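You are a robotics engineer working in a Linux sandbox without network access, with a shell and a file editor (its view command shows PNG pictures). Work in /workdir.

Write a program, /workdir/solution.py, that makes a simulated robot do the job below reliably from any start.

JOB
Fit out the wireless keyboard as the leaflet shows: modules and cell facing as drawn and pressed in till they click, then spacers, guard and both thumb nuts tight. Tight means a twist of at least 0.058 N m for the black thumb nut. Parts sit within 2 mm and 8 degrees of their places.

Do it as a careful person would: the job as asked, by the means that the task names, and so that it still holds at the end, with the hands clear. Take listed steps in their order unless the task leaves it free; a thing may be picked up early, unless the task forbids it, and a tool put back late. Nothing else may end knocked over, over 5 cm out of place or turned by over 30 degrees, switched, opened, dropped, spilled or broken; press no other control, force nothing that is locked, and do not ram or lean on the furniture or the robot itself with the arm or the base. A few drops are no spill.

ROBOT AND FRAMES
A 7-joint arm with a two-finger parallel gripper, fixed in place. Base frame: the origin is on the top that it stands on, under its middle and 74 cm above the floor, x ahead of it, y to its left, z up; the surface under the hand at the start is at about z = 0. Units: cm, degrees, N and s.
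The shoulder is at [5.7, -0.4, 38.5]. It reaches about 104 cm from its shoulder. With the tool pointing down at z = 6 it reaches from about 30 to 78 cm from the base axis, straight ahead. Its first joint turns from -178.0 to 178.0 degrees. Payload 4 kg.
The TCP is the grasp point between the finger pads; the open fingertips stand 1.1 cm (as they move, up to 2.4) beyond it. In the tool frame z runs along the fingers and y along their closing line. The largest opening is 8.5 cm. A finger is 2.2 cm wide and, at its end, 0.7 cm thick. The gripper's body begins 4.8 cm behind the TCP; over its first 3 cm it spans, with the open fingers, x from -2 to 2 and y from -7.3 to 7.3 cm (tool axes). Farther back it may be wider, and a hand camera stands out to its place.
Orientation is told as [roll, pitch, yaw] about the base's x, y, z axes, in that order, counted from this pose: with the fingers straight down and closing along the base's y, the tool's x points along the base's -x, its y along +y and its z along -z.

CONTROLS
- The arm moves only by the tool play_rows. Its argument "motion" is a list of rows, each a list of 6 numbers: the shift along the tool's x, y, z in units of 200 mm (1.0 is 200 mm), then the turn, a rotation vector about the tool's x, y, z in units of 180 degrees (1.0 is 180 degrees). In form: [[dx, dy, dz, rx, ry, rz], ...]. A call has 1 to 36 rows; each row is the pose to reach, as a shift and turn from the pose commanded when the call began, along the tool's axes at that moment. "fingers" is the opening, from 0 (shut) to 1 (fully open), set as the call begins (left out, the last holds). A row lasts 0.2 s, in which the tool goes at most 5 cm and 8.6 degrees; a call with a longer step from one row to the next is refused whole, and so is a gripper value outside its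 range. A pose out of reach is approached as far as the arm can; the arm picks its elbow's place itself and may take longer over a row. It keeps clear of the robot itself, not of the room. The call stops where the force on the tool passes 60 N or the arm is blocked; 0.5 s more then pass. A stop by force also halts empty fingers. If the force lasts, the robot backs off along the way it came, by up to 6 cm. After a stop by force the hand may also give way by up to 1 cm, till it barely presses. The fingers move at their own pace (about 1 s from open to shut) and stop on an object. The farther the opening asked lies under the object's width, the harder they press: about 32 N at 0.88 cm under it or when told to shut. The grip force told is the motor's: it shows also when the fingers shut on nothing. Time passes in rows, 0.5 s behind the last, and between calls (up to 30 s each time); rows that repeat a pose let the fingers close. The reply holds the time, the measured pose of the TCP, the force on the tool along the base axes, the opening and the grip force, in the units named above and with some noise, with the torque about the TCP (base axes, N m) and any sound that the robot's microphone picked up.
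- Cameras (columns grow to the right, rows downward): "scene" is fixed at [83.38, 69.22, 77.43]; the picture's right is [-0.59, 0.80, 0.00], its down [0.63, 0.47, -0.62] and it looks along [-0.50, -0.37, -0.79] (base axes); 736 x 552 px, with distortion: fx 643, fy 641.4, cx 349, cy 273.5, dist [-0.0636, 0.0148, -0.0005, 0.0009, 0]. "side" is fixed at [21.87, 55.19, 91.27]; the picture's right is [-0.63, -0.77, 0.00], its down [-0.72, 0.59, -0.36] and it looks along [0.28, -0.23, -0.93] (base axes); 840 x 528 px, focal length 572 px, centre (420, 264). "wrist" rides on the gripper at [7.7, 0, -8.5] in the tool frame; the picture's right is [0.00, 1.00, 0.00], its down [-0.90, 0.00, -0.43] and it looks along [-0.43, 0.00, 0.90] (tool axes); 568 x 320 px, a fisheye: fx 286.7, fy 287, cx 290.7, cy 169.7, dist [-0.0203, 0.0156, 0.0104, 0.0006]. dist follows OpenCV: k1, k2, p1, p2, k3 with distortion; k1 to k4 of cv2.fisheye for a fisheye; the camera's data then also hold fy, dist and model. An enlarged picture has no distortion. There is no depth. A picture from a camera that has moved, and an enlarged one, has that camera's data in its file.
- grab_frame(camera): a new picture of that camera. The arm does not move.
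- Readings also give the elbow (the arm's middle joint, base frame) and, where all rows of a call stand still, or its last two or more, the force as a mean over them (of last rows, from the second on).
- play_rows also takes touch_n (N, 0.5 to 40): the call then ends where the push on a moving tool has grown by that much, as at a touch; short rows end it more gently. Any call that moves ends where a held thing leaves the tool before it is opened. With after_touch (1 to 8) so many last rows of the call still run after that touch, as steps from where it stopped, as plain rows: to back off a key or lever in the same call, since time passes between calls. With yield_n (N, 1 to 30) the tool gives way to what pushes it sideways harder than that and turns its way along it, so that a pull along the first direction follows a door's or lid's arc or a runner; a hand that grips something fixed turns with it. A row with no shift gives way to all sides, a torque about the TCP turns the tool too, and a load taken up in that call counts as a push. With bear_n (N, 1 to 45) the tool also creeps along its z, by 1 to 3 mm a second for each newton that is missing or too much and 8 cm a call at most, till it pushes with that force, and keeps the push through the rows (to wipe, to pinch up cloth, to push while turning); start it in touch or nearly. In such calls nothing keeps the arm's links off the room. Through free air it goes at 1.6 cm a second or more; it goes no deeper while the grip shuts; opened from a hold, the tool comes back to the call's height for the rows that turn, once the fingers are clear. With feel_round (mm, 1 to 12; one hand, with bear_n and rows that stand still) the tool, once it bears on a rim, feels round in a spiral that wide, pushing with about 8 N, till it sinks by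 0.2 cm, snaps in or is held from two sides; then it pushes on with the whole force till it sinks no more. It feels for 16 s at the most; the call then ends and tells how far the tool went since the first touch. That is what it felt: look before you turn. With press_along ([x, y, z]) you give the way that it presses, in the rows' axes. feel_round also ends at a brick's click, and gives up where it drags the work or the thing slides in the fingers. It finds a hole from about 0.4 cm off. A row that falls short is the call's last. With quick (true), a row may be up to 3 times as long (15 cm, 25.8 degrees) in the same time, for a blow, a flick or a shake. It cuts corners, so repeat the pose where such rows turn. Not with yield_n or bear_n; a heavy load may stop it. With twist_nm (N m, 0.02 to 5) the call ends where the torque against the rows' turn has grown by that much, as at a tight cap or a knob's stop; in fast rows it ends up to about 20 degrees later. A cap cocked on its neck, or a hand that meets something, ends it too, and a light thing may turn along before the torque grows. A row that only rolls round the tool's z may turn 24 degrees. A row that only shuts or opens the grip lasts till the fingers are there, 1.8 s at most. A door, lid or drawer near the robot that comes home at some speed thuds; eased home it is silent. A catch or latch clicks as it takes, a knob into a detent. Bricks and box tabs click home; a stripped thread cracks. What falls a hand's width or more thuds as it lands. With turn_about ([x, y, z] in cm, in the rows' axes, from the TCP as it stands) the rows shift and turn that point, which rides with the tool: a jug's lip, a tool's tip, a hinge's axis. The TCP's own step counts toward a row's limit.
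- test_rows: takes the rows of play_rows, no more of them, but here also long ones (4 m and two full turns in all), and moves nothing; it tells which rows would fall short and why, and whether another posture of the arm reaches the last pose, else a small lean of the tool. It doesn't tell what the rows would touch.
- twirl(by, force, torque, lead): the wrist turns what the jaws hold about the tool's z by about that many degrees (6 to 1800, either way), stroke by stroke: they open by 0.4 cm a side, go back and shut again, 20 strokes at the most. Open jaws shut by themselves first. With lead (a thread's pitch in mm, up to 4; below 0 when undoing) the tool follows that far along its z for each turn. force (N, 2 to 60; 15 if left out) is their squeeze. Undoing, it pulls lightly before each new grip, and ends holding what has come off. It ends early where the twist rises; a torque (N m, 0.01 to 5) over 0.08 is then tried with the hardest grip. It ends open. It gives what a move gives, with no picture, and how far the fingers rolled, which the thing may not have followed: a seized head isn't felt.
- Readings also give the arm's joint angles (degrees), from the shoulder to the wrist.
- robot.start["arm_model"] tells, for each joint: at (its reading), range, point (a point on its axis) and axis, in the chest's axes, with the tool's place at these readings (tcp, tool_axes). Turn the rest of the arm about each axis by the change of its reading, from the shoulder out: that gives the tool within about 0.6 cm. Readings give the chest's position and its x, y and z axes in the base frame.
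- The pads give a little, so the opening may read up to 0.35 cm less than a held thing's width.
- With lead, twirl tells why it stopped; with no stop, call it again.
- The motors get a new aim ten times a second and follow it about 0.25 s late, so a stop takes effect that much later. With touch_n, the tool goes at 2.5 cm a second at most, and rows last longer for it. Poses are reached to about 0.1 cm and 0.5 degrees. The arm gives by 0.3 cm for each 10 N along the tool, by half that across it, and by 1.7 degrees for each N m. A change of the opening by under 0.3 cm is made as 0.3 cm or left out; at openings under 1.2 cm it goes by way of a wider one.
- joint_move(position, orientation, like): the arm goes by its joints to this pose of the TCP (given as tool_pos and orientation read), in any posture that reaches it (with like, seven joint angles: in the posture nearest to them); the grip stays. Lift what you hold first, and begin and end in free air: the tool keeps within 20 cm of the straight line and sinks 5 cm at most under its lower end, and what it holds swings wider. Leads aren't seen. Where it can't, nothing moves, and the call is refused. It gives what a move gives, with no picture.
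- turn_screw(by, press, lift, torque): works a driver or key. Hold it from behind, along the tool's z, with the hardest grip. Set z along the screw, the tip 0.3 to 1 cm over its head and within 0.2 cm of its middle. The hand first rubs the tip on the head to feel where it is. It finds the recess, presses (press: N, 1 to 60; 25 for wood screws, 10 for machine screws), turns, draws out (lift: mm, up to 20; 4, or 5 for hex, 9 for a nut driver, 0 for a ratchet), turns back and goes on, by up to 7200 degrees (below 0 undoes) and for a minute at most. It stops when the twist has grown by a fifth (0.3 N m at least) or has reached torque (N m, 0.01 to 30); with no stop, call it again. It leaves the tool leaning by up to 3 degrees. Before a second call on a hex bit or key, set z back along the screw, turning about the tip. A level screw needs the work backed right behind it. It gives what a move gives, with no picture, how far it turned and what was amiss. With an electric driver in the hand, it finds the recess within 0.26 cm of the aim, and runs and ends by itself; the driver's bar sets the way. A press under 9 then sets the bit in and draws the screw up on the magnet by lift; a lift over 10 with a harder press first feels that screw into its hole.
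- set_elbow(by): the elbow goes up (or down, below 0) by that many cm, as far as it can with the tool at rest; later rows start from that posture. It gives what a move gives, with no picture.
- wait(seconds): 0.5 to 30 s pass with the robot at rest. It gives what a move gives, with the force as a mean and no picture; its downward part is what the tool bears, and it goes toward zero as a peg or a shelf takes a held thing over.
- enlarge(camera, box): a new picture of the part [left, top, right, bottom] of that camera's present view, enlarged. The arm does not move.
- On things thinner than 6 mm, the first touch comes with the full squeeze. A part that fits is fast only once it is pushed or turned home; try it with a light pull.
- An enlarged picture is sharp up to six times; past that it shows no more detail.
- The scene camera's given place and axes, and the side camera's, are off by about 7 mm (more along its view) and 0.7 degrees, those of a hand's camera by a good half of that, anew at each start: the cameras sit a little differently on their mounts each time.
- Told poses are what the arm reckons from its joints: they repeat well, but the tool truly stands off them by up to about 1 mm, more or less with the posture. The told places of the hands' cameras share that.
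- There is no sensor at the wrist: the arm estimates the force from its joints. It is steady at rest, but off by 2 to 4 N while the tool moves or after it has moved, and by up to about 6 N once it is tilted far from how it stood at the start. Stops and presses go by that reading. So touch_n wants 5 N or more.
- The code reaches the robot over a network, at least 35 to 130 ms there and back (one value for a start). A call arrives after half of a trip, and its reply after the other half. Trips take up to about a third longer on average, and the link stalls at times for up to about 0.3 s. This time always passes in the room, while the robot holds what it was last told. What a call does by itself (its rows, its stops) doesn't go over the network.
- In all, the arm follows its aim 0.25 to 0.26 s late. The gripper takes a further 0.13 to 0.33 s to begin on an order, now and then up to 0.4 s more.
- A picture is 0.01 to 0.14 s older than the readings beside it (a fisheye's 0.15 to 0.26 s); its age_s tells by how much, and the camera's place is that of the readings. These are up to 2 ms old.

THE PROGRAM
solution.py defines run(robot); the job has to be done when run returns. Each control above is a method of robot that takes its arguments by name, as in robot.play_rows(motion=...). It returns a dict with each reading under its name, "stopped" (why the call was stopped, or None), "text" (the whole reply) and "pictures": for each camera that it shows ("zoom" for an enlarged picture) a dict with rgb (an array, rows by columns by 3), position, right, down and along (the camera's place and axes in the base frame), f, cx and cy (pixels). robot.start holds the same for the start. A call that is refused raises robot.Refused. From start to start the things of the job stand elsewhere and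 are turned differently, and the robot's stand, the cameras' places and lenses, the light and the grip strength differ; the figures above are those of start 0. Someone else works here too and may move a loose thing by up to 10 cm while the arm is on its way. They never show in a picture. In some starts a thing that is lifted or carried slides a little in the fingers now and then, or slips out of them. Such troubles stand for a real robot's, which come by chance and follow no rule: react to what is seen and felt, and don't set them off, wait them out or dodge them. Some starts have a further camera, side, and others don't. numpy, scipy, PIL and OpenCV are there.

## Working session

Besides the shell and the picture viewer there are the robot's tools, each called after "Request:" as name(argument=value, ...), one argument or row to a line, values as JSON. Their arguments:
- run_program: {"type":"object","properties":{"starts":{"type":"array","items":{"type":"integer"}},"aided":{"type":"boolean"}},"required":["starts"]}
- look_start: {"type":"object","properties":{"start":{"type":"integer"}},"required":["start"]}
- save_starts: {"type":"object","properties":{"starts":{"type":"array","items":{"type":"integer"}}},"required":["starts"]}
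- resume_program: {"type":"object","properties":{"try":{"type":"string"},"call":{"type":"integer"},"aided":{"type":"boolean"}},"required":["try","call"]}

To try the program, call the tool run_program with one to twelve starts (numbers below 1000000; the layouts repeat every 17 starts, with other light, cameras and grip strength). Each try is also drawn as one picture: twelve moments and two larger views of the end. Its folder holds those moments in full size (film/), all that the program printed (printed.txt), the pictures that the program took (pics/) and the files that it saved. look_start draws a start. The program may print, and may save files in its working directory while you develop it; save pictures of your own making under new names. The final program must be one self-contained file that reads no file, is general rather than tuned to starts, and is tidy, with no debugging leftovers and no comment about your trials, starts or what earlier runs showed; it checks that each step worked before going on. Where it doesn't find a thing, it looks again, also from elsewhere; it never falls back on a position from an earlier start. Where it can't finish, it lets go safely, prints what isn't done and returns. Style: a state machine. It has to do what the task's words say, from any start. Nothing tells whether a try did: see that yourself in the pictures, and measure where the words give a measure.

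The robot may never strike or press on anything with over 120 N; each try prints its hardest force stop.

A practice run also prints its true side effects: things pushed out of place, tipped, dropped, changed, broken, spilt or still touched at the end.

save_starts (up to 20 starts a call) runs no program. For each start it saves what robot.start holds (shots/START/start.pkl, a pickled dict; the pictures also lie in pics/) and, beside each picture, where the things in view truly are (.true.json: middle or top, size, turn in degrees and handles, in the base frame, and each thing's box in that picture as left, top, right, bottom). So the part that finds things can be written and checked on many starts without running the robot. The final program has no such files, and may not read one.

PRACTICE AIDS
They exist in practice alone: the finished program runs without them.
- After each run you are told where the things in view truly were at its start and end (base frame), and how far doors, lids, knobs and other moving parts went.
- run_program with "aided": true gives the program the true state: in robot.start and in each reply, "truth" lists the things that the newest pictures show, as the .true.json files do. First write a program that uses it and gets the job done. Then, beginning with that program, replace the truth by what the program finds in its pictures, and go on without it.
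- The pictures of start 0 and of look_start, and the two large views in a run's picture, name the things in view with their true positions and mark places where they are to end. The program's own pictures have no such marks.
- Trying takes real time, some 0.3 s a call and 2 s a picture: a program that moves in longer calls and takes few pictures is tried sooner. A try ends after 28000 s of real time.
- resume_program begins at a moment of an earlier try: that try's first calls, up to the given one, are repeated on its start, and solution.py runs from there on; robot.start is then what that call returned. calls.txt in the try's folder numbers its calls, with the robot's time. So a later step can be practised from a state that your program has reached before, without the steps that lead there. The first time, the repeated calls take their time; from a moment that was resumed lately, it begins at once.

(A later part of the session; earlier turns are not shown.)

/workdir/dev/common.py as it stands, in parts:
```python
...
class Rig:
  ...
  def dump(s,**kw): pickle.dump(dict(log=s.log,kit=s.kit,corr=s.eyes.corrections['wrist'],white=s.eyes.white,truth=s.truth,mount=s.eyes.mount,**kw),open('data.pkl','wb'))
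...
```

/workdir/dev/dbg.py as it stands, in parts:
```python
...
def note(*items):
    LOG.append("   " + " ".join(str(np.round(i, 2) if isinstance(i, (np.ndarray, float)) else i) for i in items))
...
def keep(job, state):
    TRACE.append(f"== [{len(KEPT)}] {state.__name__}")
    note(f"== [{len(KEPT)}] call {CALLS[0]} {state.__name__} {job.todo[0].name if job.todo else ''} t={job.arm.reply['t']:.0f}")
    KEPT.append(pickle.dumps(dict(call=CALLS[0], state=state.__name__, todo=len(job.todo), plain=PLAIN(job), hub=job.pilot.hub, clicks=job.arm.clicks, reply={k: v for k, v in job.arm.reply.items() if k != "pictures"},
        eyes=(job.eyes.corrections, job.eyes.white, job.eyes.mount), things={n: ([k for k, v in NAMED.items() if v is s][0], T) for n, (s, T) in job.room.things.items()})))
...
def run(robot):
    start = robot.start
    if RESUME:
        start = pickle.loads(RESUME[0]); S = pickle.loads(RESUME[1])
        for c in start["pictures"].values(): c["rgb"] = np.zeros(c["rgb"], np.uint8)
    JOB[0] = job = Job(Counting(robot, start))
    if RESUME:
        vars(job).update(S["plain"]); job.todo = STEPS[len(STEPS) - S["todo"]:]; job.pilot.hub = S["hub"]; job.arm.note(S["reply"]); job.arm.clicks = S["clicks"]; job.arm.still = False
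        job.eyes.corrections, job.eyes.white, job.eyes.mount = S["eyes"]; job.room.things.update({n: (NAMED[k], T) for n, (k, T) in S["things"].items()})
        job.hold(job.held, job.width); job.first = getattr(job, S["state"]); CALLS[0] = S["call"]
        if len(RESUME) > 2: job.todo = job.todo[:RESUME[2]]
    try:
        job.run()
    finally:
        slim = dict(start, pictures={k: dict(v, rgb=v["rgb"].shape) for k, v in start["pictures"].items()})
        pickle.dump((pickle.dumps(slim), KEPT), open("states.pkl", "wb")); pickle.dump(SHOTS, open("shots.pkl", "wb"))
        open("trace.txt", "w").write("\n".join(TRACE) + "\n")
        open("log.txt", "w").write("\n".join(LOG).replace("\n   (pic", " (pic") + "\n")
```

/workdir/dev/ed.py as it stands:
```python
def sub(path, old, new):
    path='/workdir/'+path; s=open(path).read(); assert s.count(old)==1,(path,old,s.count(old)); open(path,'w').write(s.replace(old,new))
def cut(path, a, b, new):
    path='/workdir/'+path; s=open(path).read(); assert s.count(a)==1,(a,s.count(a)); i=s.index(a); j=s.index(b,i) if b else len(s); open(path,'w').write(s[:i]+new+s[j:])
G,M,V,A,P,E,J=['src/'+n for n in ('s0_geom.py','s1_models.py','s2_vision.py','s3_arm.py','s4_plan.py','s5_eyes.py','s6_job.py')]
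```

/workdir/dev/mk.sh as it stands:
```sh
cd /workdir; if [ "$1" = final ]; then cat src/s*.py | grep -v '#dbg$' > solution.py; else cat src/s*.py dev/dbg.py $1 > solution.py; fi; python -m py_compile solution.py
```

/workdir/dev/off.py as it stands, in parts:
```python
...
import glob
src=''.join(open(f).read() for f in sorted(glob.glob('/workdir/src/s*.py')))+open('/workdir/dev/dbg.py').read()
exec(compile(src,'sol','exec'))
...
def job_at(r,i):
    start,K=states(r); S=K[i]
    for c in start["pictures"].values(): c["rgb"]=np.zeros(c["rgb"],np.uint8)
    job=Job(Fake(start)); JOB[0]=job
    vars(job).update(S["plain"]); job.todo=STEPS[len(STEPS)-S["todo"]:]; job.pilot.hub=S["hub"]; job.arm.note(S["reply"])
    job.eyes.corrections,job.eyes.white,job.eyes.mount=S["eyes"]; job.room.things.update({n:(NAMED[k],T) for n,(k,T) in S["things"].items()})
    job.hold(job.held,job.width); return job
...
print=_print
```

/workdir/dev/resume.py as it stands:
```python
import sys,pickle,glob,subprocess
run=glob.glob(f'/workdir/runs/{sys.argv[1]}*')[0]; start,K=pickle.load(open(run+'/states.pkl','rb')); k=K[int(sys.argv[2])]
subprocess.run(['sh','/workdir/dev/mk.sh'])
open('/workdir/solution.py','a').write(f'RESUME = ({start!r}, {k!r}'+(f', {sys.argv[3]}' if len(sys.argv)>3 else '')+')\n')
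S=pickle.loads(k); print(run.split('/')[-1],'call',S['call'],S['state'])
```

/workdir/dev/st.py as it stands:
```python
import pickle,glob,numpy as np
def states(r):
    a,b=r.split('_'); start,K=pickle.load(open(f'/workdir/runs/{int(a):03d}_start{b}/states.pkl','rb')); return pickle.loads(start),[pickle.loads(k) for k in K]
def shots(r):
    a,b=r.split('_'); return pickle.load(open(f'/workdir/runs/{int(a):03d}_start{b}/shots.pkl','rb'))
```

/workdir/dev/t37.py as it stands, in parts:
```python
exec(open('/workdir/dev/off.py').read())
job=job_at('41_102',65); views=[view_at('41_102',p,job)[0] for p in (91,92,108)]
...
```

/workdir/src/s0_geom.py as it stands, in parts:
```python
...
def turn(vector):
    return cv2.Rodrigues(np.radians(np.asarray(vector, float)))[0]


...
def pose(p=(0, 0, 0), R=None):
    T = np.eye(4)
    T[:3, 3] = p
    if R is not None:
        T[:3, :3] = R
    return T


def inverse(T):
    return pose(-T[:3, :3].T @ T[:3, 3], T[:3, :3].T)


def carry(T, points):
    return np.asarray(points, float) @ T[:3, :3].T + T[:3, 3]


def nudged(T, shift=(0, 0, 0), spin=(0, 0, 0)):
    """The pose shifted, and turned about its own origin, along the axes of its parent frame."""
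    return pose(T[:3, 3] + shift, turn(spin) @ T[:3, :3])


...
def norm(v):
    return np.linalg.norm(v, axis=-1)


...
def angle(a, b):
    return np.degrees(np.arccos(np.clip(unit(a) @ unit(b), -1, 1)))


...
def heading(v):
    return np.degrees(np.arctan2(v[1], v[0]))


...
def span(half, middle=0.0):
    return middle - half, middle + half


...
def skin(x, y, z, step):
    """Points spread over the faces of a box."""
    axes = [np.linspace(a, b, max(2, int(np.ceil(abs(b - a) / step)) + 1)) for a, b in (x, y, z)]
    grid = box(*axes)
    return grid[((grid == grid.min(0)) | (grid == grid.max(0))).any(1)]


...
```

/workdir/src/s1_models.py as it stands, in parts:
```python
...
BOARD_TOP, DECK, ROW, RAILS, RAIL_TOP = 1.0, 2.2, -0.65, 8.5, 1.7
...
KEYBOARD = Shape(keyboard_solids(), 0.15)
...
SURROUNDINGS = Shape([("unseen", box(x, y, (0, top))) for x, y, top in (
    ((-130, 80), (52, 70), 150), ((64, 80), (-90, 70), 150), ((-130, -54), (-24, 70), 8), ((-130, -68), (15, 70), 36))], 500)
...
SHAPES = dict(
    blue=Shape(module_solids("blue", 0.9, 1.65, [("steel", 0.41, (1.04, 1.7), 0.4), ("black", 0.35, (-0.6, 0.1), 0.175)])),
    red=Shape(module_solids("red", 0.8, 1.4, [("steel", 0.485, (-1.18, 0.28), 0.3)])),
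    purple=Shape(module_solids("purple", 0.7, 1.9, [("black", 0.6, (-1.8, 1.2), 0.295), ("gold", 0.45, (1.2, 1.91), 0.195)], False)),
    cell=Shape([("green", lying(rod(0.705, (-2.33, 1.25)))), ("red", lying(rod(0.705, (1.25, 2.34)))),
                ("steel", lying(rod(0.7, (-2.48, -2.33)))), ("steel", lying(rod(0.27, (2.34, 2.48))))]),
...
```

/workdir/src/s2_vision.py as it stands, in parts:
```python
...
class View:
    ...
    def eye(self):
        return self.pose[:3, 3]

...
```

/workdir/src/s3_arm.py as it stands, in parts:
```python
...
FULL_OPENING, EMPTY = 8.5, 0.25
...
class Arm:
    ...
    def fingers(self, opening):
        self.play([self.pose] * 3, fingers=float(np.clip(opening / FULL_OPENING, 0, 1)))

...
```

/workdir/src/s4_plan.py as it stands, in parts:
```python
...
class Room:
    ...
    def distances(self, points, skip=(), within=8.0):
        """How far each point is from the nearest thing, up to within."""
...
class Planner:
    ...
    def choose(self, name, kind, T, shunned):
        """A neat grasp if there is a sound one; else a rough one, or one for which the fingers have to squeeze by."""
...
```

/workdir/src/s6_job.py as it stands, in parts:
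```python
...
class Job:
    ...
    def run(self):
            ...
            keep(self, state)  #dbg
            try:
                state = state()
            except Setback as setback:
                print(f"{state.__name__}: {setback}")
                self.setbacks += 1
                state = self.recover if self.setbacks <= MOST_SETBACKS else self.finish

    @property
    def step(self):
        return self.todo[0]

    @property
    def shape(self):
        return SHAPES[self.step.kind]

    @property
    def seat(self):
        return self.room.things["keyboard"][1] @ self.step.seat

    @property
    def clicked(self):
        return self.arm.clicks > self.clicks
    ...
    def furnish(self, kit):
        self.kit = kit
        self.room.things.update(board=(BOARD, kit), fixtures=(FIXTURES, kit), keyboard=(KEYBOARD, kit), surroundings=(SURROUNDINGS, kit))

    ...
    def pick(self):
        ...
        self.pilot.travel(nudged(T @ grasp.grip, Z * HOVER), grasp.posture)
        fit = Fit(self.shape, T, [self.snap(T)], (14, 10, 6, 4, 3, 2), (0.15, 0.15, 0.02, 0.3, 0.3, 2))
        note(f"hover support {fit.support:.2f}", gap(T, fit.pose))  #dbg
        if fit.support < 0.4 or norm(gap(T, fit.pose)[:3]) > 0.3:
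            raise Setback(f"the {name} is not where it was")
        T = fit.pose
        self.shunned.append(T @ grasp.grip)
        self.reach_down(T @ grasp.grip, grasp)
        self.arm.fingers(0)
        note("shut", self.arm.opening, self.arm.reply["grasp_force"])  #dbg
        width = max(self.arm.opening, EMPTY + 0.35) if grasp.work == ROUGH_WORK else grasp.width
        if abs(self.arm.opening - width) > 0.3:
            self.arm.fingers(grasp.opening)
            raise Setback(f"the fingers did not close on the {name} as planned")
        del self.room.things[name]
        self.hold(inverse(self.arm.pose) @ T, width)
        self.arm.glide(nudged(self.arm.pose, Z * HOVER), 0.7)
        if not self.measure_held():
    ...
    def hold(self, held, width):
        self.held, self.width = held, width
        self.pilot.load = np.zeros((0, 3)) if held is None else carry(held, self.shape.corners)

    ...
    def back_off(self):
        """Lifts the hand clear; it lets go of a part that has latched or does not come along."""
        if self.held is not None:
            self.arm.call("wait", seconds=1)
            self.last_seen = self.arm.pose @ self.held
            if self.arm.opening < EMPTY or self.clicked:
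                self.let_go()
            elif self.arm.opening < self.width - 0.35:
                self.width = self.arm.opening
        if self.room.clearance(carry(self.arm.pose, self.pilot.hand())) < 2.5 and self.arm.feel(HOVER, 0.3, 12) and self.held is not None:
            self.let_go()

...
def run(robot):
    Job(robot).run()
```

```bash
cd /workdir; cat > dev/drop.py <<'E'
"""quasi-static drops onto the modelled room, to test grip planning"""
exec(open('/workdir/dev/off.py').read())
import time
def surface(kind):
    S=SHAPES[kind]
    if kind=='guard': return skin(span(10.1),span(2.68),span(0.15),0.3)
    return S.dots[::max(1,len(S.dots)//500)]
def settle(room,kind,T,friction=0.5,rounds=40):
    S=SHAPES[kind]; pts=surface(kind); com=np.zeros(3)
    def dist(T,sel=slice(None)):
        p=carry(T,pts[sel]); return np.minimum(p[:,2],room.distances(p,('stand','leaflet','surroundings'),1.0))
    while (d:=dist(T).min())>0.03: T=nudged(T,-Z*max(0.02,d*0.9))
    L=S.radius
    for k in range(rounds):
        near=np.argsort(dist(T))[:150]
        def res(x):
            U=nudged(T,x[:3],np.degrees(x[3:]/L)); d=dist(U,near)
            return np.r_[12*np.minimum(d,0),x[:2]*(1+6*friction),x[2]+0.12,x[3:5]*0.45,x[5]*(0.5+3*friction)]
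        x=least_squares(res,np.zeros(6),diff_step=None,jac=lambda x:np.array([(res(x+2e-3*e)-res(x-2e-3*e))/4e-3 for e in np.eye(6)]).T,max_nfev=6).x
        T=nudged(T,x[:3],np.degrees(x[3:]/L))
        if norm(x)<0.004: break
    return T
def show(job,name,kind,T):
    t=time.time(); job.room.things[name]=SHAPES[kind],T; g=job.planner.choose(name,kind,T,[]); del job.room.things[name]
    L=inverse(job.kit)@T; s=f'{kind} at {L[:3,3].round(1)} tilt {angle(L[:3,2],Z):.0f} yaw {heading(L[:3,0]):.0f}: '
    if not g: print(s+f'NONE t {time.time()-t:.1f}',flush=True); return
    H=T@g.grip; print(s+f'w {g.width:.2f} work {g.work:.1f} cost {g.cost-g.work:.2f} lean {angle(H[:3,2],-Z):.0f} roll {H[2,1]:.2f} grip {g.grip[:3,3].round(1)} t {time.time()-t:.1f}',flush=True)
    return g
E
cat > dev/t38.py <<'E'
exec(open('/workdir/dev/drop.py').read())
job=job_at('41_104',65); del job.room.things['guard']; dice=np.random.default_rng(int(sys.argv[1]))
L=np.array([[-0.99,0.12,-0.09,-0.15],[0.14,0.93,-0.34,4.55],[0.04,-0.35,-0.94,2.58],[0,0,0,1]]); L[:3,:3]=Rotation.from_matrix(L[:3,:3]).as_matrix()
show(job,'guard','guard',job.kit@L)
for k in range(24):
    T=job.kit@pose([dice.normal()*1.0,dice.uniform(-3,11),7],turn(dice.normal(size=3)*[5,3,6]))
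    show(job,'guard','guard',settle(job.room,'guard',T,dice.uniform(0.05,0.6)))
E
(python dev/t38.py 1 > /tmp/a.txt &  python dev/t38.py 2 > /tmp/b.txt; wait); sort -k5 -n /tmp/a.txt /tmp/b.txt | cut -c1-170
```

```text
guard at [ 0.4 -2.4  5.2] tilt 1 yaw 5: w 5.40 work 0.0 cost 0.01 lean 1 roll 0.01 grip [1.4 0.  1.6] t 2.5
guard at [ 0.9 -2.3  5.3] tilt 3 yaw 4: w 5.40 work 0.0 cost 0.04 lean 3 roll 0.06 grip [1.4 0.  1.6] t 2.4
guard at [ 1.4 -2.3  4.7] tilt 4 yaw -1: w 5.40 work 0.0 cost 0.05 lean 4 roll -0.02 grip [ 1.4 -0.   1.6] t 2.3
guard at [ 0.9 -1.2  5.2] tilt 0 yaw 3: w 5.40 work 0.0 cost 0.01 lean 0 roll -0.00 grip [ 1.4 -0.   1.6] t 3.2
guard at [ 0.5 -0.5  5.2] tilt 1 yaw -1: w 5.40 work 0.0 cost 0.02 lean 1 roll -0.02 grip [1.4 0.  1.6] t 2.5
guard at [ 0.6 -0.5  5.1] tilt 1 yaw 4: w 5.40 work 0.0 cost 0.02 lean 1 roll 0.02 grip [1.4 0.  1.6] t 2.6
guard at [ 0.1 -0.4  4.8] tilt 4 yaw 2: w 5.40 work 0.0 cost 0.05 lean 4 roll -0.05 grip [1.4 0.  1.6] t 2.4
guard at [ 1.8 -0.4  4.6] tilt 6 yaw 2: w 5.40 work 0.0 cost 0.11 lean 6 roll -0.06 grip [1.4 0.  1.6] t 2.5
guard at [ 1.3 -0.3  4.4] tilt 3 yaw 13: w 5.40 work 0.0 cost 0.03 lean 3 roll -0.05 grip [1.4 0.  1.6] t 2.4
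guard at [-0.3  6.4  1.8] tilt 2 yaw 3: w 5.37 work 1.0 cost 0.33 lean 5 roll -0.00 grip [0.2 0.1 2.3] t 2.9
guard at [-0.5  6.   1.8] tilt 7 yaw 1: w 5.18 work 1.0 cost 0.38 lean 13 roll 0.23 grip [0.  0.7 2. ] t 3.9
guard at [-0.7  8.   1.9] tilt 1 yaw 0: w 5.40 work 0.0 cost 0.05 lean 1 roll 0.02 grip [1.4 0.  1.6] t 2.6
guard at [-1.5  9.4  1.9] tilt 2 yaw 1: w 5.40 work 0.0 cost 0.02 lean 2 roll 0.03 grip [ 1.4 -0.   1.6] t 2.6
guard at [-2.7  7.1  1.9] tilt 0 yaw 1: w 5.40 work 0.0 cost 0.21 lean 0 roll -0.00 grip [1.4 0.  1.6] t 2.5
guard at [0.5 7.8 1.9] tilt 0 yaw -5: w 5.40 work 0.0 cost 0.13 lean 0 roll -0.00 grip [1.4 0.  1.7] t 2.6
guard at [-0.5  8.5  2. ] tilt 4 yaw -5: w 5.40 work 0.0 cost 0.05 lean 4 roll -0.07 grip [ 1.4 -0.   1.6] t 2.5
guard at [-2.3  5.9  2. ] tilt 2 yaw 2: w 5.37 work 1.0 cost 0.32 lean 13 roll 0.21 grip [-0.2  0.3  2. ] t 3.2
guard at [0.5 6.4 2. ] tilt 3 yaw -2: w 5.40 work 0.0 cost 0.33 lean 3 roll 0.05 grip [ 1.4 -0.   1.8] t 2.4
guard at [0.7 8.8 2. ] tilt 5 yaw 4: w 5.40 work 0.0 cost 0.06 lean 5 roll 0.08 grip [1.4 0.  1.6] t 2.7
guard at [0.8 9.4 2. ] tilt 4 yaw 1: w 5.40 work 0.0 cost 0.04 lean 4 roll -0.06 grip [ 1.4 -0.   1.6] t 2.9
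guard at [0.9 5.9 2. ] tilt 2 yaw 2: w 5.37 work 1.0 cost 0.30 lean 3 roll -0.00 grip [-0.2  0.   2.3] t 3.1
guard at [-0.2  5.3  2.1] tilt 5 yaw 2: w 5.40 work 0.0 cost 0.41 lean 5 roll 0.08 grip [1.4 0.  1.7] t 2.7
guard at [-0.7  5.6  2.2] tilt 3 yaw -5: w 5.29 work 1.0 cost 0.40 lean 15 roll 0.26 grip [0.  0.6 2.2] t 3.6
guard at [-1.   9.9  2.2] tilt 8 yaw -11: w 5.40 work 0.0 cost 0.10 lean 8 roll -0.14 grip [1.4 0.  1.6] t 2.4
guard at [-0.2  4.6  2.6] tilt 159 yaw 172: w 5.40 work 0.0 cost 0.44 lean 21 roll -0.35 grip [ 1.4 -0.  -1.8] t 1.9
guard at [-0.2  4.6  2.6] tilt 159 yaw 172: w 5.40 work 0.0 cost 0.44 lean 21 roll -0.35 grip [ 1.4 -0.  -1.8] t 2.0
guard at [0.7 4.4 2.8] tilt 11 yaw 0: w 5.40 work 0.0 cost 1.24 lean 11 roll -0.18 grip [-3.6 -0.   1.8] t 2.7
guard at [-1.5  3.8  3.2] tilt 9 yaw 8: w 5.40 work 0.0 cost 0.61 lean 9 roll -0.10 grip [-2.5  0.   1.7] t 2.5
guard at [-0.8  4.   3.5] tilt 5 yaw -2: w 5.40 work 0.0 cost 0.17 lean 5 roll 0.08 grip [1.4 0.  1.6] t 2.6
guard at [-0.5  2.7  3.6] tilt 9 yaw -0: w 5.40 work 0.0 cost 0.14 lean 9 roll -0.15 grip [-1.4  0.   1.6] t 2.3
guard at [-0.3  2.9  3.9] tilt 3 yaw 5: w 5.40 work 0.0 cost 0.12 lean 3 roll 0.00 grip [-1.4  0.   1.6] t 2.6
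guard at [-0.5  2.7  3.9] tilt 2 yaw 0: w 5.40 work 0.0 cost 0.18 lean 2 roll 0.02 grip [-1.4  0.   1.7] t 2.5
guard at [-1.  4.  4.] tilt 6 yaw 9: w 5.40 work 0.0 cost 0.07 lean 6 roll 0.10 grip [1.4 0.  1.6] t 2.6
guard at [-1.5  0.4  4. ] tilt 3 yaw 1: w 5.40 work 0.0 cost 0.04 lean 3 roll 0.03 grip [1.4 0.  1.6] t 2.9
guard at [-0.7  0.7  4.2] tilt 7 yaw 8: w 5.40 work 0.0 cost 0.08 lean 7 roll 0.12 grip [1.4 0.  1.6] t 2.4
guard at [-1.2 -2.1  4.2] tilt 4 yaw -0: w 5.40 work 0.0 cost 0.37 lean 4 roll -0.07 grip [1.4 0.  1.8] t 2.5
guard at [0.2 1.2 4.2] tilt 7 yaw 11: w 5.40 work 0.0 cost 0.10 lean 7 roll 0.05 grip [1.4 0.  1.6] t 2.9
guard at [-0.4 -2.3  4.3] tilt 2 yaw 6: w 5.40 work 0.0 cost 0.21 lean 2 roll -0.04 grip [1.4 0.  1.8] t 2.5
guard at [-0.7  2.4  4.3] tilt 6 yaw 5: w 5.40 work 0.0 cost 0.09 lean 6 roll 0.03 grip [1.4 0.  1.6] t 2.6
guard at [-0.8 -2.9  4.5] tilt 4 yaw 7: w 5.40 work 0.0 cost 0.09 lean 4 roll 0.08 grip [ 1.4 -0.   1.6] t 2.5
guard at [-0.3 -2.9  4.6] tilt 3 yaw -7: w 5.40 work 0.0 cost 0.09 lean 3 roll 0.04 grip [-1.4  0.   1.6] t 2.6
guard at [-0.6  0.6  4.6] tilt 14 yaw 0: w 5.40 work 0.0 cost 0.16 lean 14 roll 0.24 grip [1.4 0.  1.6] t 2.0
guard at [-0.4 -0.   4.7] tilt 6 yaw -10: w 5.40 work 0.0 cost 0.07 lean 6 roll 0.09 grip [1.4 0.  1.6] t 2.4
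guard at [-1.9 -2.5  4.7] tilt 7 yaw 1: w 5.40 work 0.0 cost 0.22 lean 7 roll 0.12 grip [-1.4  0.   1.7] t 2.5
guard at [-1.  -0.2  4.8] tilt 3 yaw -3: w 5.40 work 0.0 cost 0.05 lean 3 roll -0.04 grip [1.4 0.  1.6] t 2.6
guard at [-0.  -1.3  5.1] tilt 0 yaw 12: w 5.40 work 0.0 cost 0.01 lean 0 roll -0.01 grip [1.4 0.  1.6] t 2.5
guard at [-0.5 -1.9  5.2] tilt 5 yaw -1: w 5.40 work 0.0 cost 0.06 lean 5 roll 0.08 grip [ 1.4 -0.   1.6] t 2.5
guard at [ 0.3 10.3  1.8] tilt 0 yaw 5: w 5.40 work 0.0 cost 0.01 lean 0 roll 0.00 grip [ 1.4 -0.   1.6] t 2.6
guard at [ 0.4 10.5  1.9] tilt 0 yaw 2: w 5.40 work 0.0 cost 0.01 lean 0 roll 0.00 grip [1.4 0.  1.6] t 2.3
guard at [ 0.1 10.6  2.3] tilt 11 yaw -2: w 5.40 work 0.0 cost 0.12 lean 11 roll -0.18 grip [ 1.4 -0.   1.6] t 2.4
```

```bash
cd /workdir; python - <<'E'
s=open('dev/drop.py').read()
s=s.replace("L=S.radius","e=np.ptp(S.corners,axis=0); L=np.sqrt(((e**2).sum()-e**2)/12)*1.5")
s=s.replace("U=nudged(T,x[:3],np.degrees(x[3:]/L))","U=nudged(T,x[:3],T[:3,:3]@np.degrees(x[3:]/L))")
s=s.replace("T=nudged(T,x[:3],np.degrees(x[3:]/L))","T=nudged(T,x[:3],T[:3,:3]@np.degrees(x[3:]/L))")
s=s.replace("x[3:5]*0.45,x[5]*(0.5+3*friction)]","x[3:]*0.5,(T[:3,:3]@(x[3:]/L))[2]*L.max()*3*friction]")
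s=s.replace("x[:2]*(1+6*friction)","x[:2]*(0.5+2*friction)").replace("rounds=40","rounds=60").replace("0.004","0.003")
open('dev/drop.py','w').write(s)
E
(python dev/t38.py 1 > /tmp/a.txt &  python dev/t38.py 2 > /tmp/b.txt; wait); cat /tmp/a.txt /tmp/b.txt | sed 's/guard at //; s/ t [0-9.]*$//' | awk '!/cost 0.[0-3]/' | cut -c1-170; cat /tmp/a.txt /tmp/b.txt | grep -o "tilt [0-9]*" | cut -c6- | sort -n | tr '\n' ' '
```

```text
[-0.2  4.6  2.6] tilt 159 yaw 172: w 5.40 work 0.0 cost 0.44 lean 21 roll -0.35 grip [ 1.4 -0.  -1.8]
[-0.6  2.7  3. ] tilt 31 yaw -1: w 5.40 work 0.0 cost 1.12 lean 31 roll -0.50 grip [-3.6  0.   1.8]
[-0.2 -2.9  4.3] tilt 5 yaw -7: w 5.40 work 0.0 cost 0.42 lean 5 roll -0.09 grip [1.4 0.  1.8]
[-0.5  6.   1.8] tilt 12 yaw 1: w 5.02 work 1.0 cost 0.40 lean 13 roll 0.23 grip [-0.   0.9  2. ]
[-1.2 -2.1  4.2] tilt 5 yaw -0: w 5.40 work 0.0 cost 0.45 lean 5 roll -0.09 grip [1.4 0.  1.8]
[-2.3  5.9  2. ] tilt 3 yaw 2: w 5.40 work 0.0 cost 0.46 lean 3 roll 0.06 grip [1.4 0.  1.8]
[-0.2  4.6  2.6] tilt 159 yaw 172: w 5.40 work 0.0 cost 0.44 lean 21 roll -0.35 grip [ 1.4 -0.  -1.8]
[-0.2  5.3  2. ] tilt 4 yaw 2: w 5.40 work 0.0 cost 0.46 lean 4 roll 0.06 grip [ 1.4 -0.   1.8]
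[-0.8  4.   2.7] tilt 23 yaw -2: w 5.40 work 0.0 cost 0.41 lean 23 roll -0.39 grip [-1.4  0.   1.7]
[-0.7  5.6  2. ] tilt 3 yaw -5: w 5.40 work 0.0 cost 0.47 lean 3 roll 0.05 grip [ 1.4 -0.   1.8]
[ 0.9 -2.3  4.8] tilt 14 yaw 5: w 5.40 work 0.0 cost 0.55 lean 14 roll -0.24 grip [ 1.4 -0.   1.8]
0 0 0 0 0 0 0 0 0 0 0 0 1 1 2 2 2 3 3 3 4 4 4 4 4 5 5 5 5 5 6 6 7 7 10 12 12 14 15 17 19 22 23 23 26 29 31 31 159 159 
```

```bash
cd /workdir; cat > /tmp/e.py <<'E'
exec(open('/workdir/dev/ed.py').read())
sub(J,'''    @property
    def clicked(self):''','''    @property
    def shut(self):
        """The opening asked for a grip. Fingers that miss the guard would fold it up if they closed further."""
        return 4.0 if self.step.kind == "guard" else 0.0

    @property
    def clicked(self):''')
sub(J,'''        self.arm.fingers(0)
        note("shut"''','''        self.arm.fingers(self.shut)
        note("shut"''')
sub(J,'''if self.arm.opening < EMPTY or self.clicked:''','''if self.arm.opening < self.shut + EMPTY or self.clicked:''')
E
python /tmp/e.py; grep -n "begin_step" runs/041_start104/log.txt; cat > dev/t39.py <<'E'
exec(open('/workdir/dev/drop.py').read())
import re
dice=np.random.default_rng(int(sys.argv[1])); run=sys.argv[2]; keep=[]
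a,b=run.split('_'); idx=[int(m) for m in re.findall(r'== \[(\d+)\] call \d+ begin_step \S',open(f'/workdir/runs/{int(a):03d}_start{b}/log.txt').read())]
for i in (0,1,2,3,4,5,7,8):
    job=job_at(run,idx[i]); st=job.step; job.room.things.pop(st.name,None); job.room.things['surroundings']=SURROUNDINGS,job.kit
    for k in range(8):
        x=np.clip(dice.uniform(*sorted((13*st.side,st.seat[0,3])))+dice.normal()*1.5,-13,13)
        T=job.kit@pose([x,ROW+dice.normal()*1.8,9],Rotation.random(random_state=dice.integers(1e9)).as_matrix())
        T=settle(job.room,st.kind,T,dice.uniform(0.05,0.6)); g=show(job,st.name,st.kind,T); keep.append((run,idx[i],T,g))
pickle.dump([(a,b,T,g and tuple(g)) for a,b,T,g in keep],open(f'/tmp/drops{sys.argv[1]}.pkl','wb'))
E
(timeout 570 python dev/t39.py 1 41_104 > /tmp/a.txt &  timeout 570 python dev/t39.py 2 41_105 > /tmp/b.txt; wait); cat /tmp/a.txt /tmp/b.txt | wc -l; cat /tmp/a.txt /tmp/b.txt | awk '!/work [0-8].[0-9] cost [01]/' | cut -c1-170
```

```text
14:   == [3] call 99 begin_step blue module t=176
38:   == [11] call 136 begin_step red module t=242
83:   == [25] call 234 begin_step purple module t=415
116:   == [36] call 294 begin_step cell t=507
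139:   == [44] call 334 begin_step left spacer t=575
165:   == [54] call 389 begin_step right spacer t=666
192:   == [64] call 449 begin_step guard t=774
208:   == [71] call 476 begin_step left thumb nut t=809
230:   == [79] call 508 begin_step right thumb nut t=1041
252:   == [87] call 540 begin_step  t=1283
128
blue at [-8.7 -0.5  4.6] tilt 88 yaw 152: w 1.30 work 9.0 cost 0.27 lean 40 roll -0.00 grip [ 0.1  3.1 -0.2] t 0.8
blue at [-9.6 -0.3  3.9] tilt 103 yaw -13: w 3.42 work 9.0 cost 0.29 lean 0 roll 0.00 grip [-1.1  0.9 -0.4] t 0.8
red at [-12.2  -2.6   1.7] tilt 161 yaw 161: NONE t 18.5
spacer at [-1.3 -2.9  2.8] tilt 85 yaw 88: w 2.23 work 9.0 cost 0.61 lean 0 roll -0.00 grip [ 0.9 -1.8  0.2] t 38.1
spacer at [-3.9 -0.7  2.9] tilt 110 yaw -158: w 2.29 work 9.0 cost 1.28 lean 40 roll 0.00 grip [ 2.2 -0.4 -0.5] t 73.4
spacer at [12.9 -2.3  1.5] tilt 90 yaw 56: w 1.20 work 1.0 cost 2.37 lean 45 roll -0.00 grip [ 1.8  1.1 -1. ] t 0.8
spacer at [11.7 -2.7  1.6] tilt 90 yaw -175: w 2.00 work 9.0 cost 0.63 lean 0 roll -0.00 grip [0.4 2.1 0. ] t 7.4
spacer at [ 7.3 -0.6  2.6] tilt 92 yaw 1: w 2.04 work 9.0 cost 0.73 lean 0 roll 0.00 grip [ 0.2  2.2 -0.1] t 38.6
spacer at [11.7 -2.6  1.5] tilt 90 yaw 0: w 2.00 work 9.0 cost 0.46 lean 0 roll -0.00 grip [-1.3  1.7 -0. ] t 5.4
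spacer at [12.5 -2.4  1.5] tilt 90 yaw -88: w 1.20 work 1.0 cost 2.30 lean 35 roll -0.00 grip [ 2.1 -1.2 -1.2] t 0.6
nut at [-5.3  3.   2.8] tilt 61 yaw 23: w 1.72 work 9.0 cost 0.66 lean 0 roll 0.00 grip [ 1.5 -0.2  0.8] t 26.6
blue at [-5.7  0.8  4. ] tilt 79 yaw -141: w 3.75 work 9.0 cost 0.27 lean 23 roll 0.20 grip [-1.1  0.7  0.8] t 0.8
red at [-5.6 -1.4  3. ] tilt 165 yaw 49: w 3.05 work 9.0 cost 0.73 lean 0 roll -0.00 grip [-0.5  0.5 -1.6] t 16.6
red at [-3.  -3.5  3.3] tilt 102 yaw 171: w 2.72 work 9.0 cost 1.98 lean 23 roll 0.20 grip [ 1.8  1.4 -0.7] t 48.9
red at [-3.7 -0.5  3. ] tilt 144 yaw 18: w 2.58 work 9.0 cost 1.02 lean 40 roll 0.00 grip [ 0.   1.6 -1.7] t 28.7
spacer at [8.5 1.4 2.7] tilt 77 yaw 89: w 1.20 work 1.0 cost 2.15 lean 26 roll 0.25 grip [2.4 0.4 1.2] t 5.7
spacer at [11.9 -1.9  1.5] tilt 90 yaw 10: w 2.22 work 9.0 cost 0.70 lean 0 roll 0.00 grip [-1.4  1.7  0.2] t 6.5
nut at [10.8  3.8  1.4] tilt 180 yaw -20: w 1.60 work 4.0 cost 2.40 lean 35 roll 0.00 grip [-0.3 -1.1 -2.3] t 1.6
nut at [-4.4 -4.2  4.5] tilt 66 yaw -51: w 1.62 work 9.0 cost 0.83 lean 20 roll -0.00 grip [0.5 1.7 0.9] t 24.6
nut at [13.  -5.5  1.8] tilt 90 yaw 129: w 1.73 work 9.0 cost 0.05 lean 0 roll -0.00 grip [ 1.4 -1.3 -0. ] t 1.2
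```

```bash
cd /workdir; python - <<'E'
s=open('dev/dbg.py').read()
s=s.replace('''        job.hold(job.held, job.width); job.first''','''        job.furnish(job.kit) if "surroundings" not in job.room.things else 0; job.room.things["keyboard"] = KEYBOARD, S["things"]["keyboard"][1]
        job.hold(job.held, job.width); job.first''')
open('dev/dbg.py','w').write(s)
E
python dev/resume.py 041_start107 52 1
```

```text
041_start107 call 346 pick
```

Request:
resume_program(
  try="041_start107",
  call=346,
)

```text
start 107: the program ran to its end; ended at 734 s after 85 calls; force stops 0; side effects: none; picture: runs/047_start107/film.png
truly, at the start (base frame, cm): clear guard plate middle [49.3, 14.4, 1.9], turned 45.0 degrees; brass spacer middle [61.7, 32.0, 1.1], turned 171.0 degrees; brass spacer middle [73.5, 13.0, 2.0], turned 27.0 degrees; blue controller module middle [41.3, -2.4, 1.6], turned -127.0 degrees; red radio module middle [39.1, 2.8, 1.6], turned -81.0 degrees; purple display module middle [30.8, 1.6, 1.0], turned -92.0 degrees; green cell middle [45.8, -6.9, 1.7], turned 45.0 degrees; black thumb nut middle [68.2, 22.6, 1.7], turned 153.0 degrees; black thumb nut middle [68.9, 12.7, 1.7], turned -41.0 degrees; leaflet middle [43.5, 32.6, 13.3], turned 42.0 degrees; green kit board middle [55.3, 8.4, 1.0], turned 45.0 degrees; wireless keyboard middle [58.3, 5.4, 3.0], turned 45.0 degrees
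truly, at the end (base frame, cm): clear guard plate middle [49.3, 14.4, 1.9], turned 45.0 degrees; brass spacer middle [62.4, 14.6, 3.2], turned -135.0 degrees; brass spacer middle [49.1, 1.3, 3.2], turned 44.0 degrees; blue controller module middle [54.6, 6.8, 2.9], turned 45.0 degrees; red radio module middle [57.4, 9.6, 2.9], turned 45.0 degrees; purple display module middle [60.0, 12.2, 2.9], turned 45.0 degrees; green cell middle [51.7, 3.8, 3.1], turned 45.0 degrees; black thumb nut middle [68.2, 22.6, 1.7], turned 153.0 degrees; black thumb nut middle [68.9, 12.7, 1.7], turned -41.0 degrees; wireless keyboard middle [58.3, 5.4, 3.0], turned 45.0 degrees; green kit board middle [55.3, 8.4, 1.0], turned 45.0 degrees; leaflet middle [43.5, 32.6, 13.3], turned 42.0 degrees
The keyboard is fitted out.
```

```bash
cd /workdir; cat runs/047*/log.txt | cut -c1-170; python dev/resume.py 041_start102 61 1
```

```text
   == [0] call 346 pick right spacer t=578
   grasp width 2.3 open 3.4 lean 0 work 9.0 cost 9.33 (pic 0)
   hover support 0.99 [ 0.02 -0.06 -0.    0.01  0.01 -0.09]
   shut 2.3 39.5 (pic 1)
   held support 0.91 [-0.    0.04  0.02  0.23 -0.25 -0.03]
   == [1] call 358 lay_down right spacer t=597
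   test 20 every row is in reach
   lay work 7.0 then 1.79 lean 4 [20.5   8.    1.63] 12 (pic 2)
   held support 0.97 [-0.01 -0.    0.01  0.1   0.12 -0.02]
   == [2] call 367 locate right spacer t=625 (pic 3) (pic 4)
   examine right spacer: credit 2.47 support 0.95 tilt 90 yaw 150 [64.07 28.55  1.55] 1
   == [3] call 373 pick right spacer t=632
   grasp width 1.2 open 2.3 lean 55 work 1.0 cost 1.87 (pic 5)
   hover support 0.99 [-0.02 -0.06 -0.   -0.01  0.05 -0.09]
   floor felt; spare 0.08 growth 0.02 change -0.04
   shut 1.22 39.9 (pic 6)
   held support 0.90 [-0.03 -0.03  0.06  0.05 -0.55 -0.05]
   == [4] call 385 lay_down right spacer t=660
   lay work 1.0 then 0.02 lean 35 [18.5  7.5  2. ] 1 (pic 7)
   held support 0.83 [-0.02  0.01  0.03 -0.17 -0.43 -0.21]
   == [5] call 394 locate right spacer t=681 (pic 8) (pic 9)
   examine right spacer: credit 1.61 support 0.90 tilt 0 yaw -60 [62.98 26.85  2.03] 1
   == [6] call 400 pick right spacer t=687
   grasp width 1.2 open 2.3 lean 0 work 0.0 cost 0.00 (pic 10)
   hover support 0.96 [ 0.01 -0.03  0.   -0.02  0.1   0.19]
   shut 1.02 39.9 (pic 11)
   held support 0.87 [ -0.03  -0.01  -0.     0.7    0.04 -13.83]
   == [7] call 412 bring right spacer t=706
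   == [8] call 414 line_up right spacer t=709 (pic 12)
   held support 0.93 [ 0.    0.01 -0.01 -0.18  0.02 -0.91] (pic 13)
   held support 0.91 [ 0.01  0.   -0.02 -0.1  -0.19  0.06] (pic 14)
   keyboard support 0.93 [ 0.03 -0.04  0.01] [ 0.04 -0.02  0.01  0.   -0.   -0.04]
   == [9] call 424 set_down right spacer t=721
   touch True landing 0 [ 0.02  0.03  0.02 -0.21 -0.13 -0.36]
   == [10] call 428 check right spacer t=731 (pic 15)
   stands support 0.93 [-0.01  0.03  0.02 -0.05  0.11  0.08]
   == [11] call 430 end_step right spacer t=732
   == [12] call 430 begin_step  t=732
   == [13] call 430 finish  t=732
!! The keyboard is fitted out.
041_start102 call 418 line_up
```

Request:
resume_program(
  try="041_start102",
  call=418,
)

```text
start 102: the program ran to its end; ended at 804 s after 46 calls; force stops 0; side effects: none; picture: runs/048_start102/film.png
truly, at the start (base frame, cm): clear guard plate middle [45.0, 24.7, 1.9], turned 180.0 degrees; brass spacer middle [31.9, 31.4, 2.0], turned -162.0 degrees; brass spacer middle [31.8, 38.6, 2.0], turned -14.0 degrees; blue controller module middle [65.9, 43.3, 1.6], turned 28.0 degrees; red radio module middle [61.1, 24.4, 1.6], turned -95.0 degrees; purple display module middle [66.6, 18.6, 0.6], turned 94.0 degrees; green cell middle [58.6, 32.2, 1.7], turned -168.0 degrees; black thumb nut middle [21.4, 44.3, 1.7], turned -78.0 degrees; black thumb nut middle [32.2, 35.1, 1.7], turned 78.0 degrees; leaflet middle [45.2, 6.6, 13.3], turned -176.0 degrees; green kit board middle [45.0, 33.2, 1.0], turned 180.0 degrees; wireless keyboard middle [45.0, 37.4, 3.0], turned 180.0 degrees
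truly, at the end (base frame, cm): clear guard plate middle [45.0, 33.8, 4.4], turned 180.0 degrees; brass spacer middle [35.6, 33.8, 3.2], turned 180.0 degrees; brass spacer middle [54.4, 33.8, 3.2], turned -60.0 degrees; blue controller module middle [46.6, 33.8, 3.0], turned 180.0 degrees; red radio module middle [42.7, 33.8, 2.9], turned 180.0 degrees; purple display module middle [39.0, 33.8, 2.9], turned -180.0 degrees; green cell middle [50.8, 33.8, 3.1], turned 180.0 degrees; black thumb nut middle [21.4, 44.3, 1.7], turned -78.0 degrees; black thumb nut middle [32.2, 35.1, 1.7], turned 78.0 degrees; wireless keyboard middle [45.0, 37.4, 3.0], turned 180.0 degrees; green kit board middle [45.0, 33.2, 1.0], turned 180.0 degrees; leaflet middle [45.2, 6.6, 13.3], turned -176.0 degrees
line_up: the guard has left the fingers
The keyboard is fitted out.
```

```bash
cd /workdir; cat runs/048*/log.txt | cut -c1-170
```

```text
   == [0] call 418 line_up guard t=722
!! line_up: the guard has left the fingers
   == [1] call 419 recover guard t=723
   == [2] call 423 locate guard t=730 (pic 0) (pic 1) (pic 2)
   examine guard: credit 14.03 support 0.63 tilt 159 yaw 172 [45.21 28.6   2.51] 2
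   == [3] call 432 pick guard t=743
   grasp width 5.4 open 6.5 lean 21 work 0.0 cost 0.48 (pic 3)
   hover support 0.66 [ 0.04  0.    0.03 -0.09  0.06 -0.28]
   shut 5.4 43.7 (pic 4)
   held support 0.52 [-0.01  0.   -0.06  0.01  0.36 -0.13]
   == [4] call 448 bring guard t=782
   test 7 every row is in reach
   == [5] call 450 line_up guard t=784 (pic 5)
   held support 0.64 [ 0.03 -0.02 -0.03  0.   -0.48  0.05] (pic 6)
   held support 0.71 [-0.01 -0.   -0.02  0.01 -0.13  0.02] (pic 7)
   keyboard support 0.35 [0.03 0.01 0.  ] [ 0.05 -0.03  0.    0.    0.01 -0.06]
   == [6] call 457 set_down guard t=792
   touch True landing 0 [ 0.02  0.08 -0.01 -0.08  0.17 -0.02]
   == [7] call 461 check guard t=799 (pic 8)
   stands support 0.86 [ 0.03  0.01  0.   -0.13  0.06 -0.07]
   == [8] call 463 end_step guard t=800
   == [9] call 463 begin_step  t=800
   == [10] call 463 finish  t=800
!! The keyboard is fitted out.
```

```bash
cd /workdir; sh dev/mk.sh; rm -rf /tmp/src_049; cp -r src /tmp/src_049
```

```text
(no output)
```

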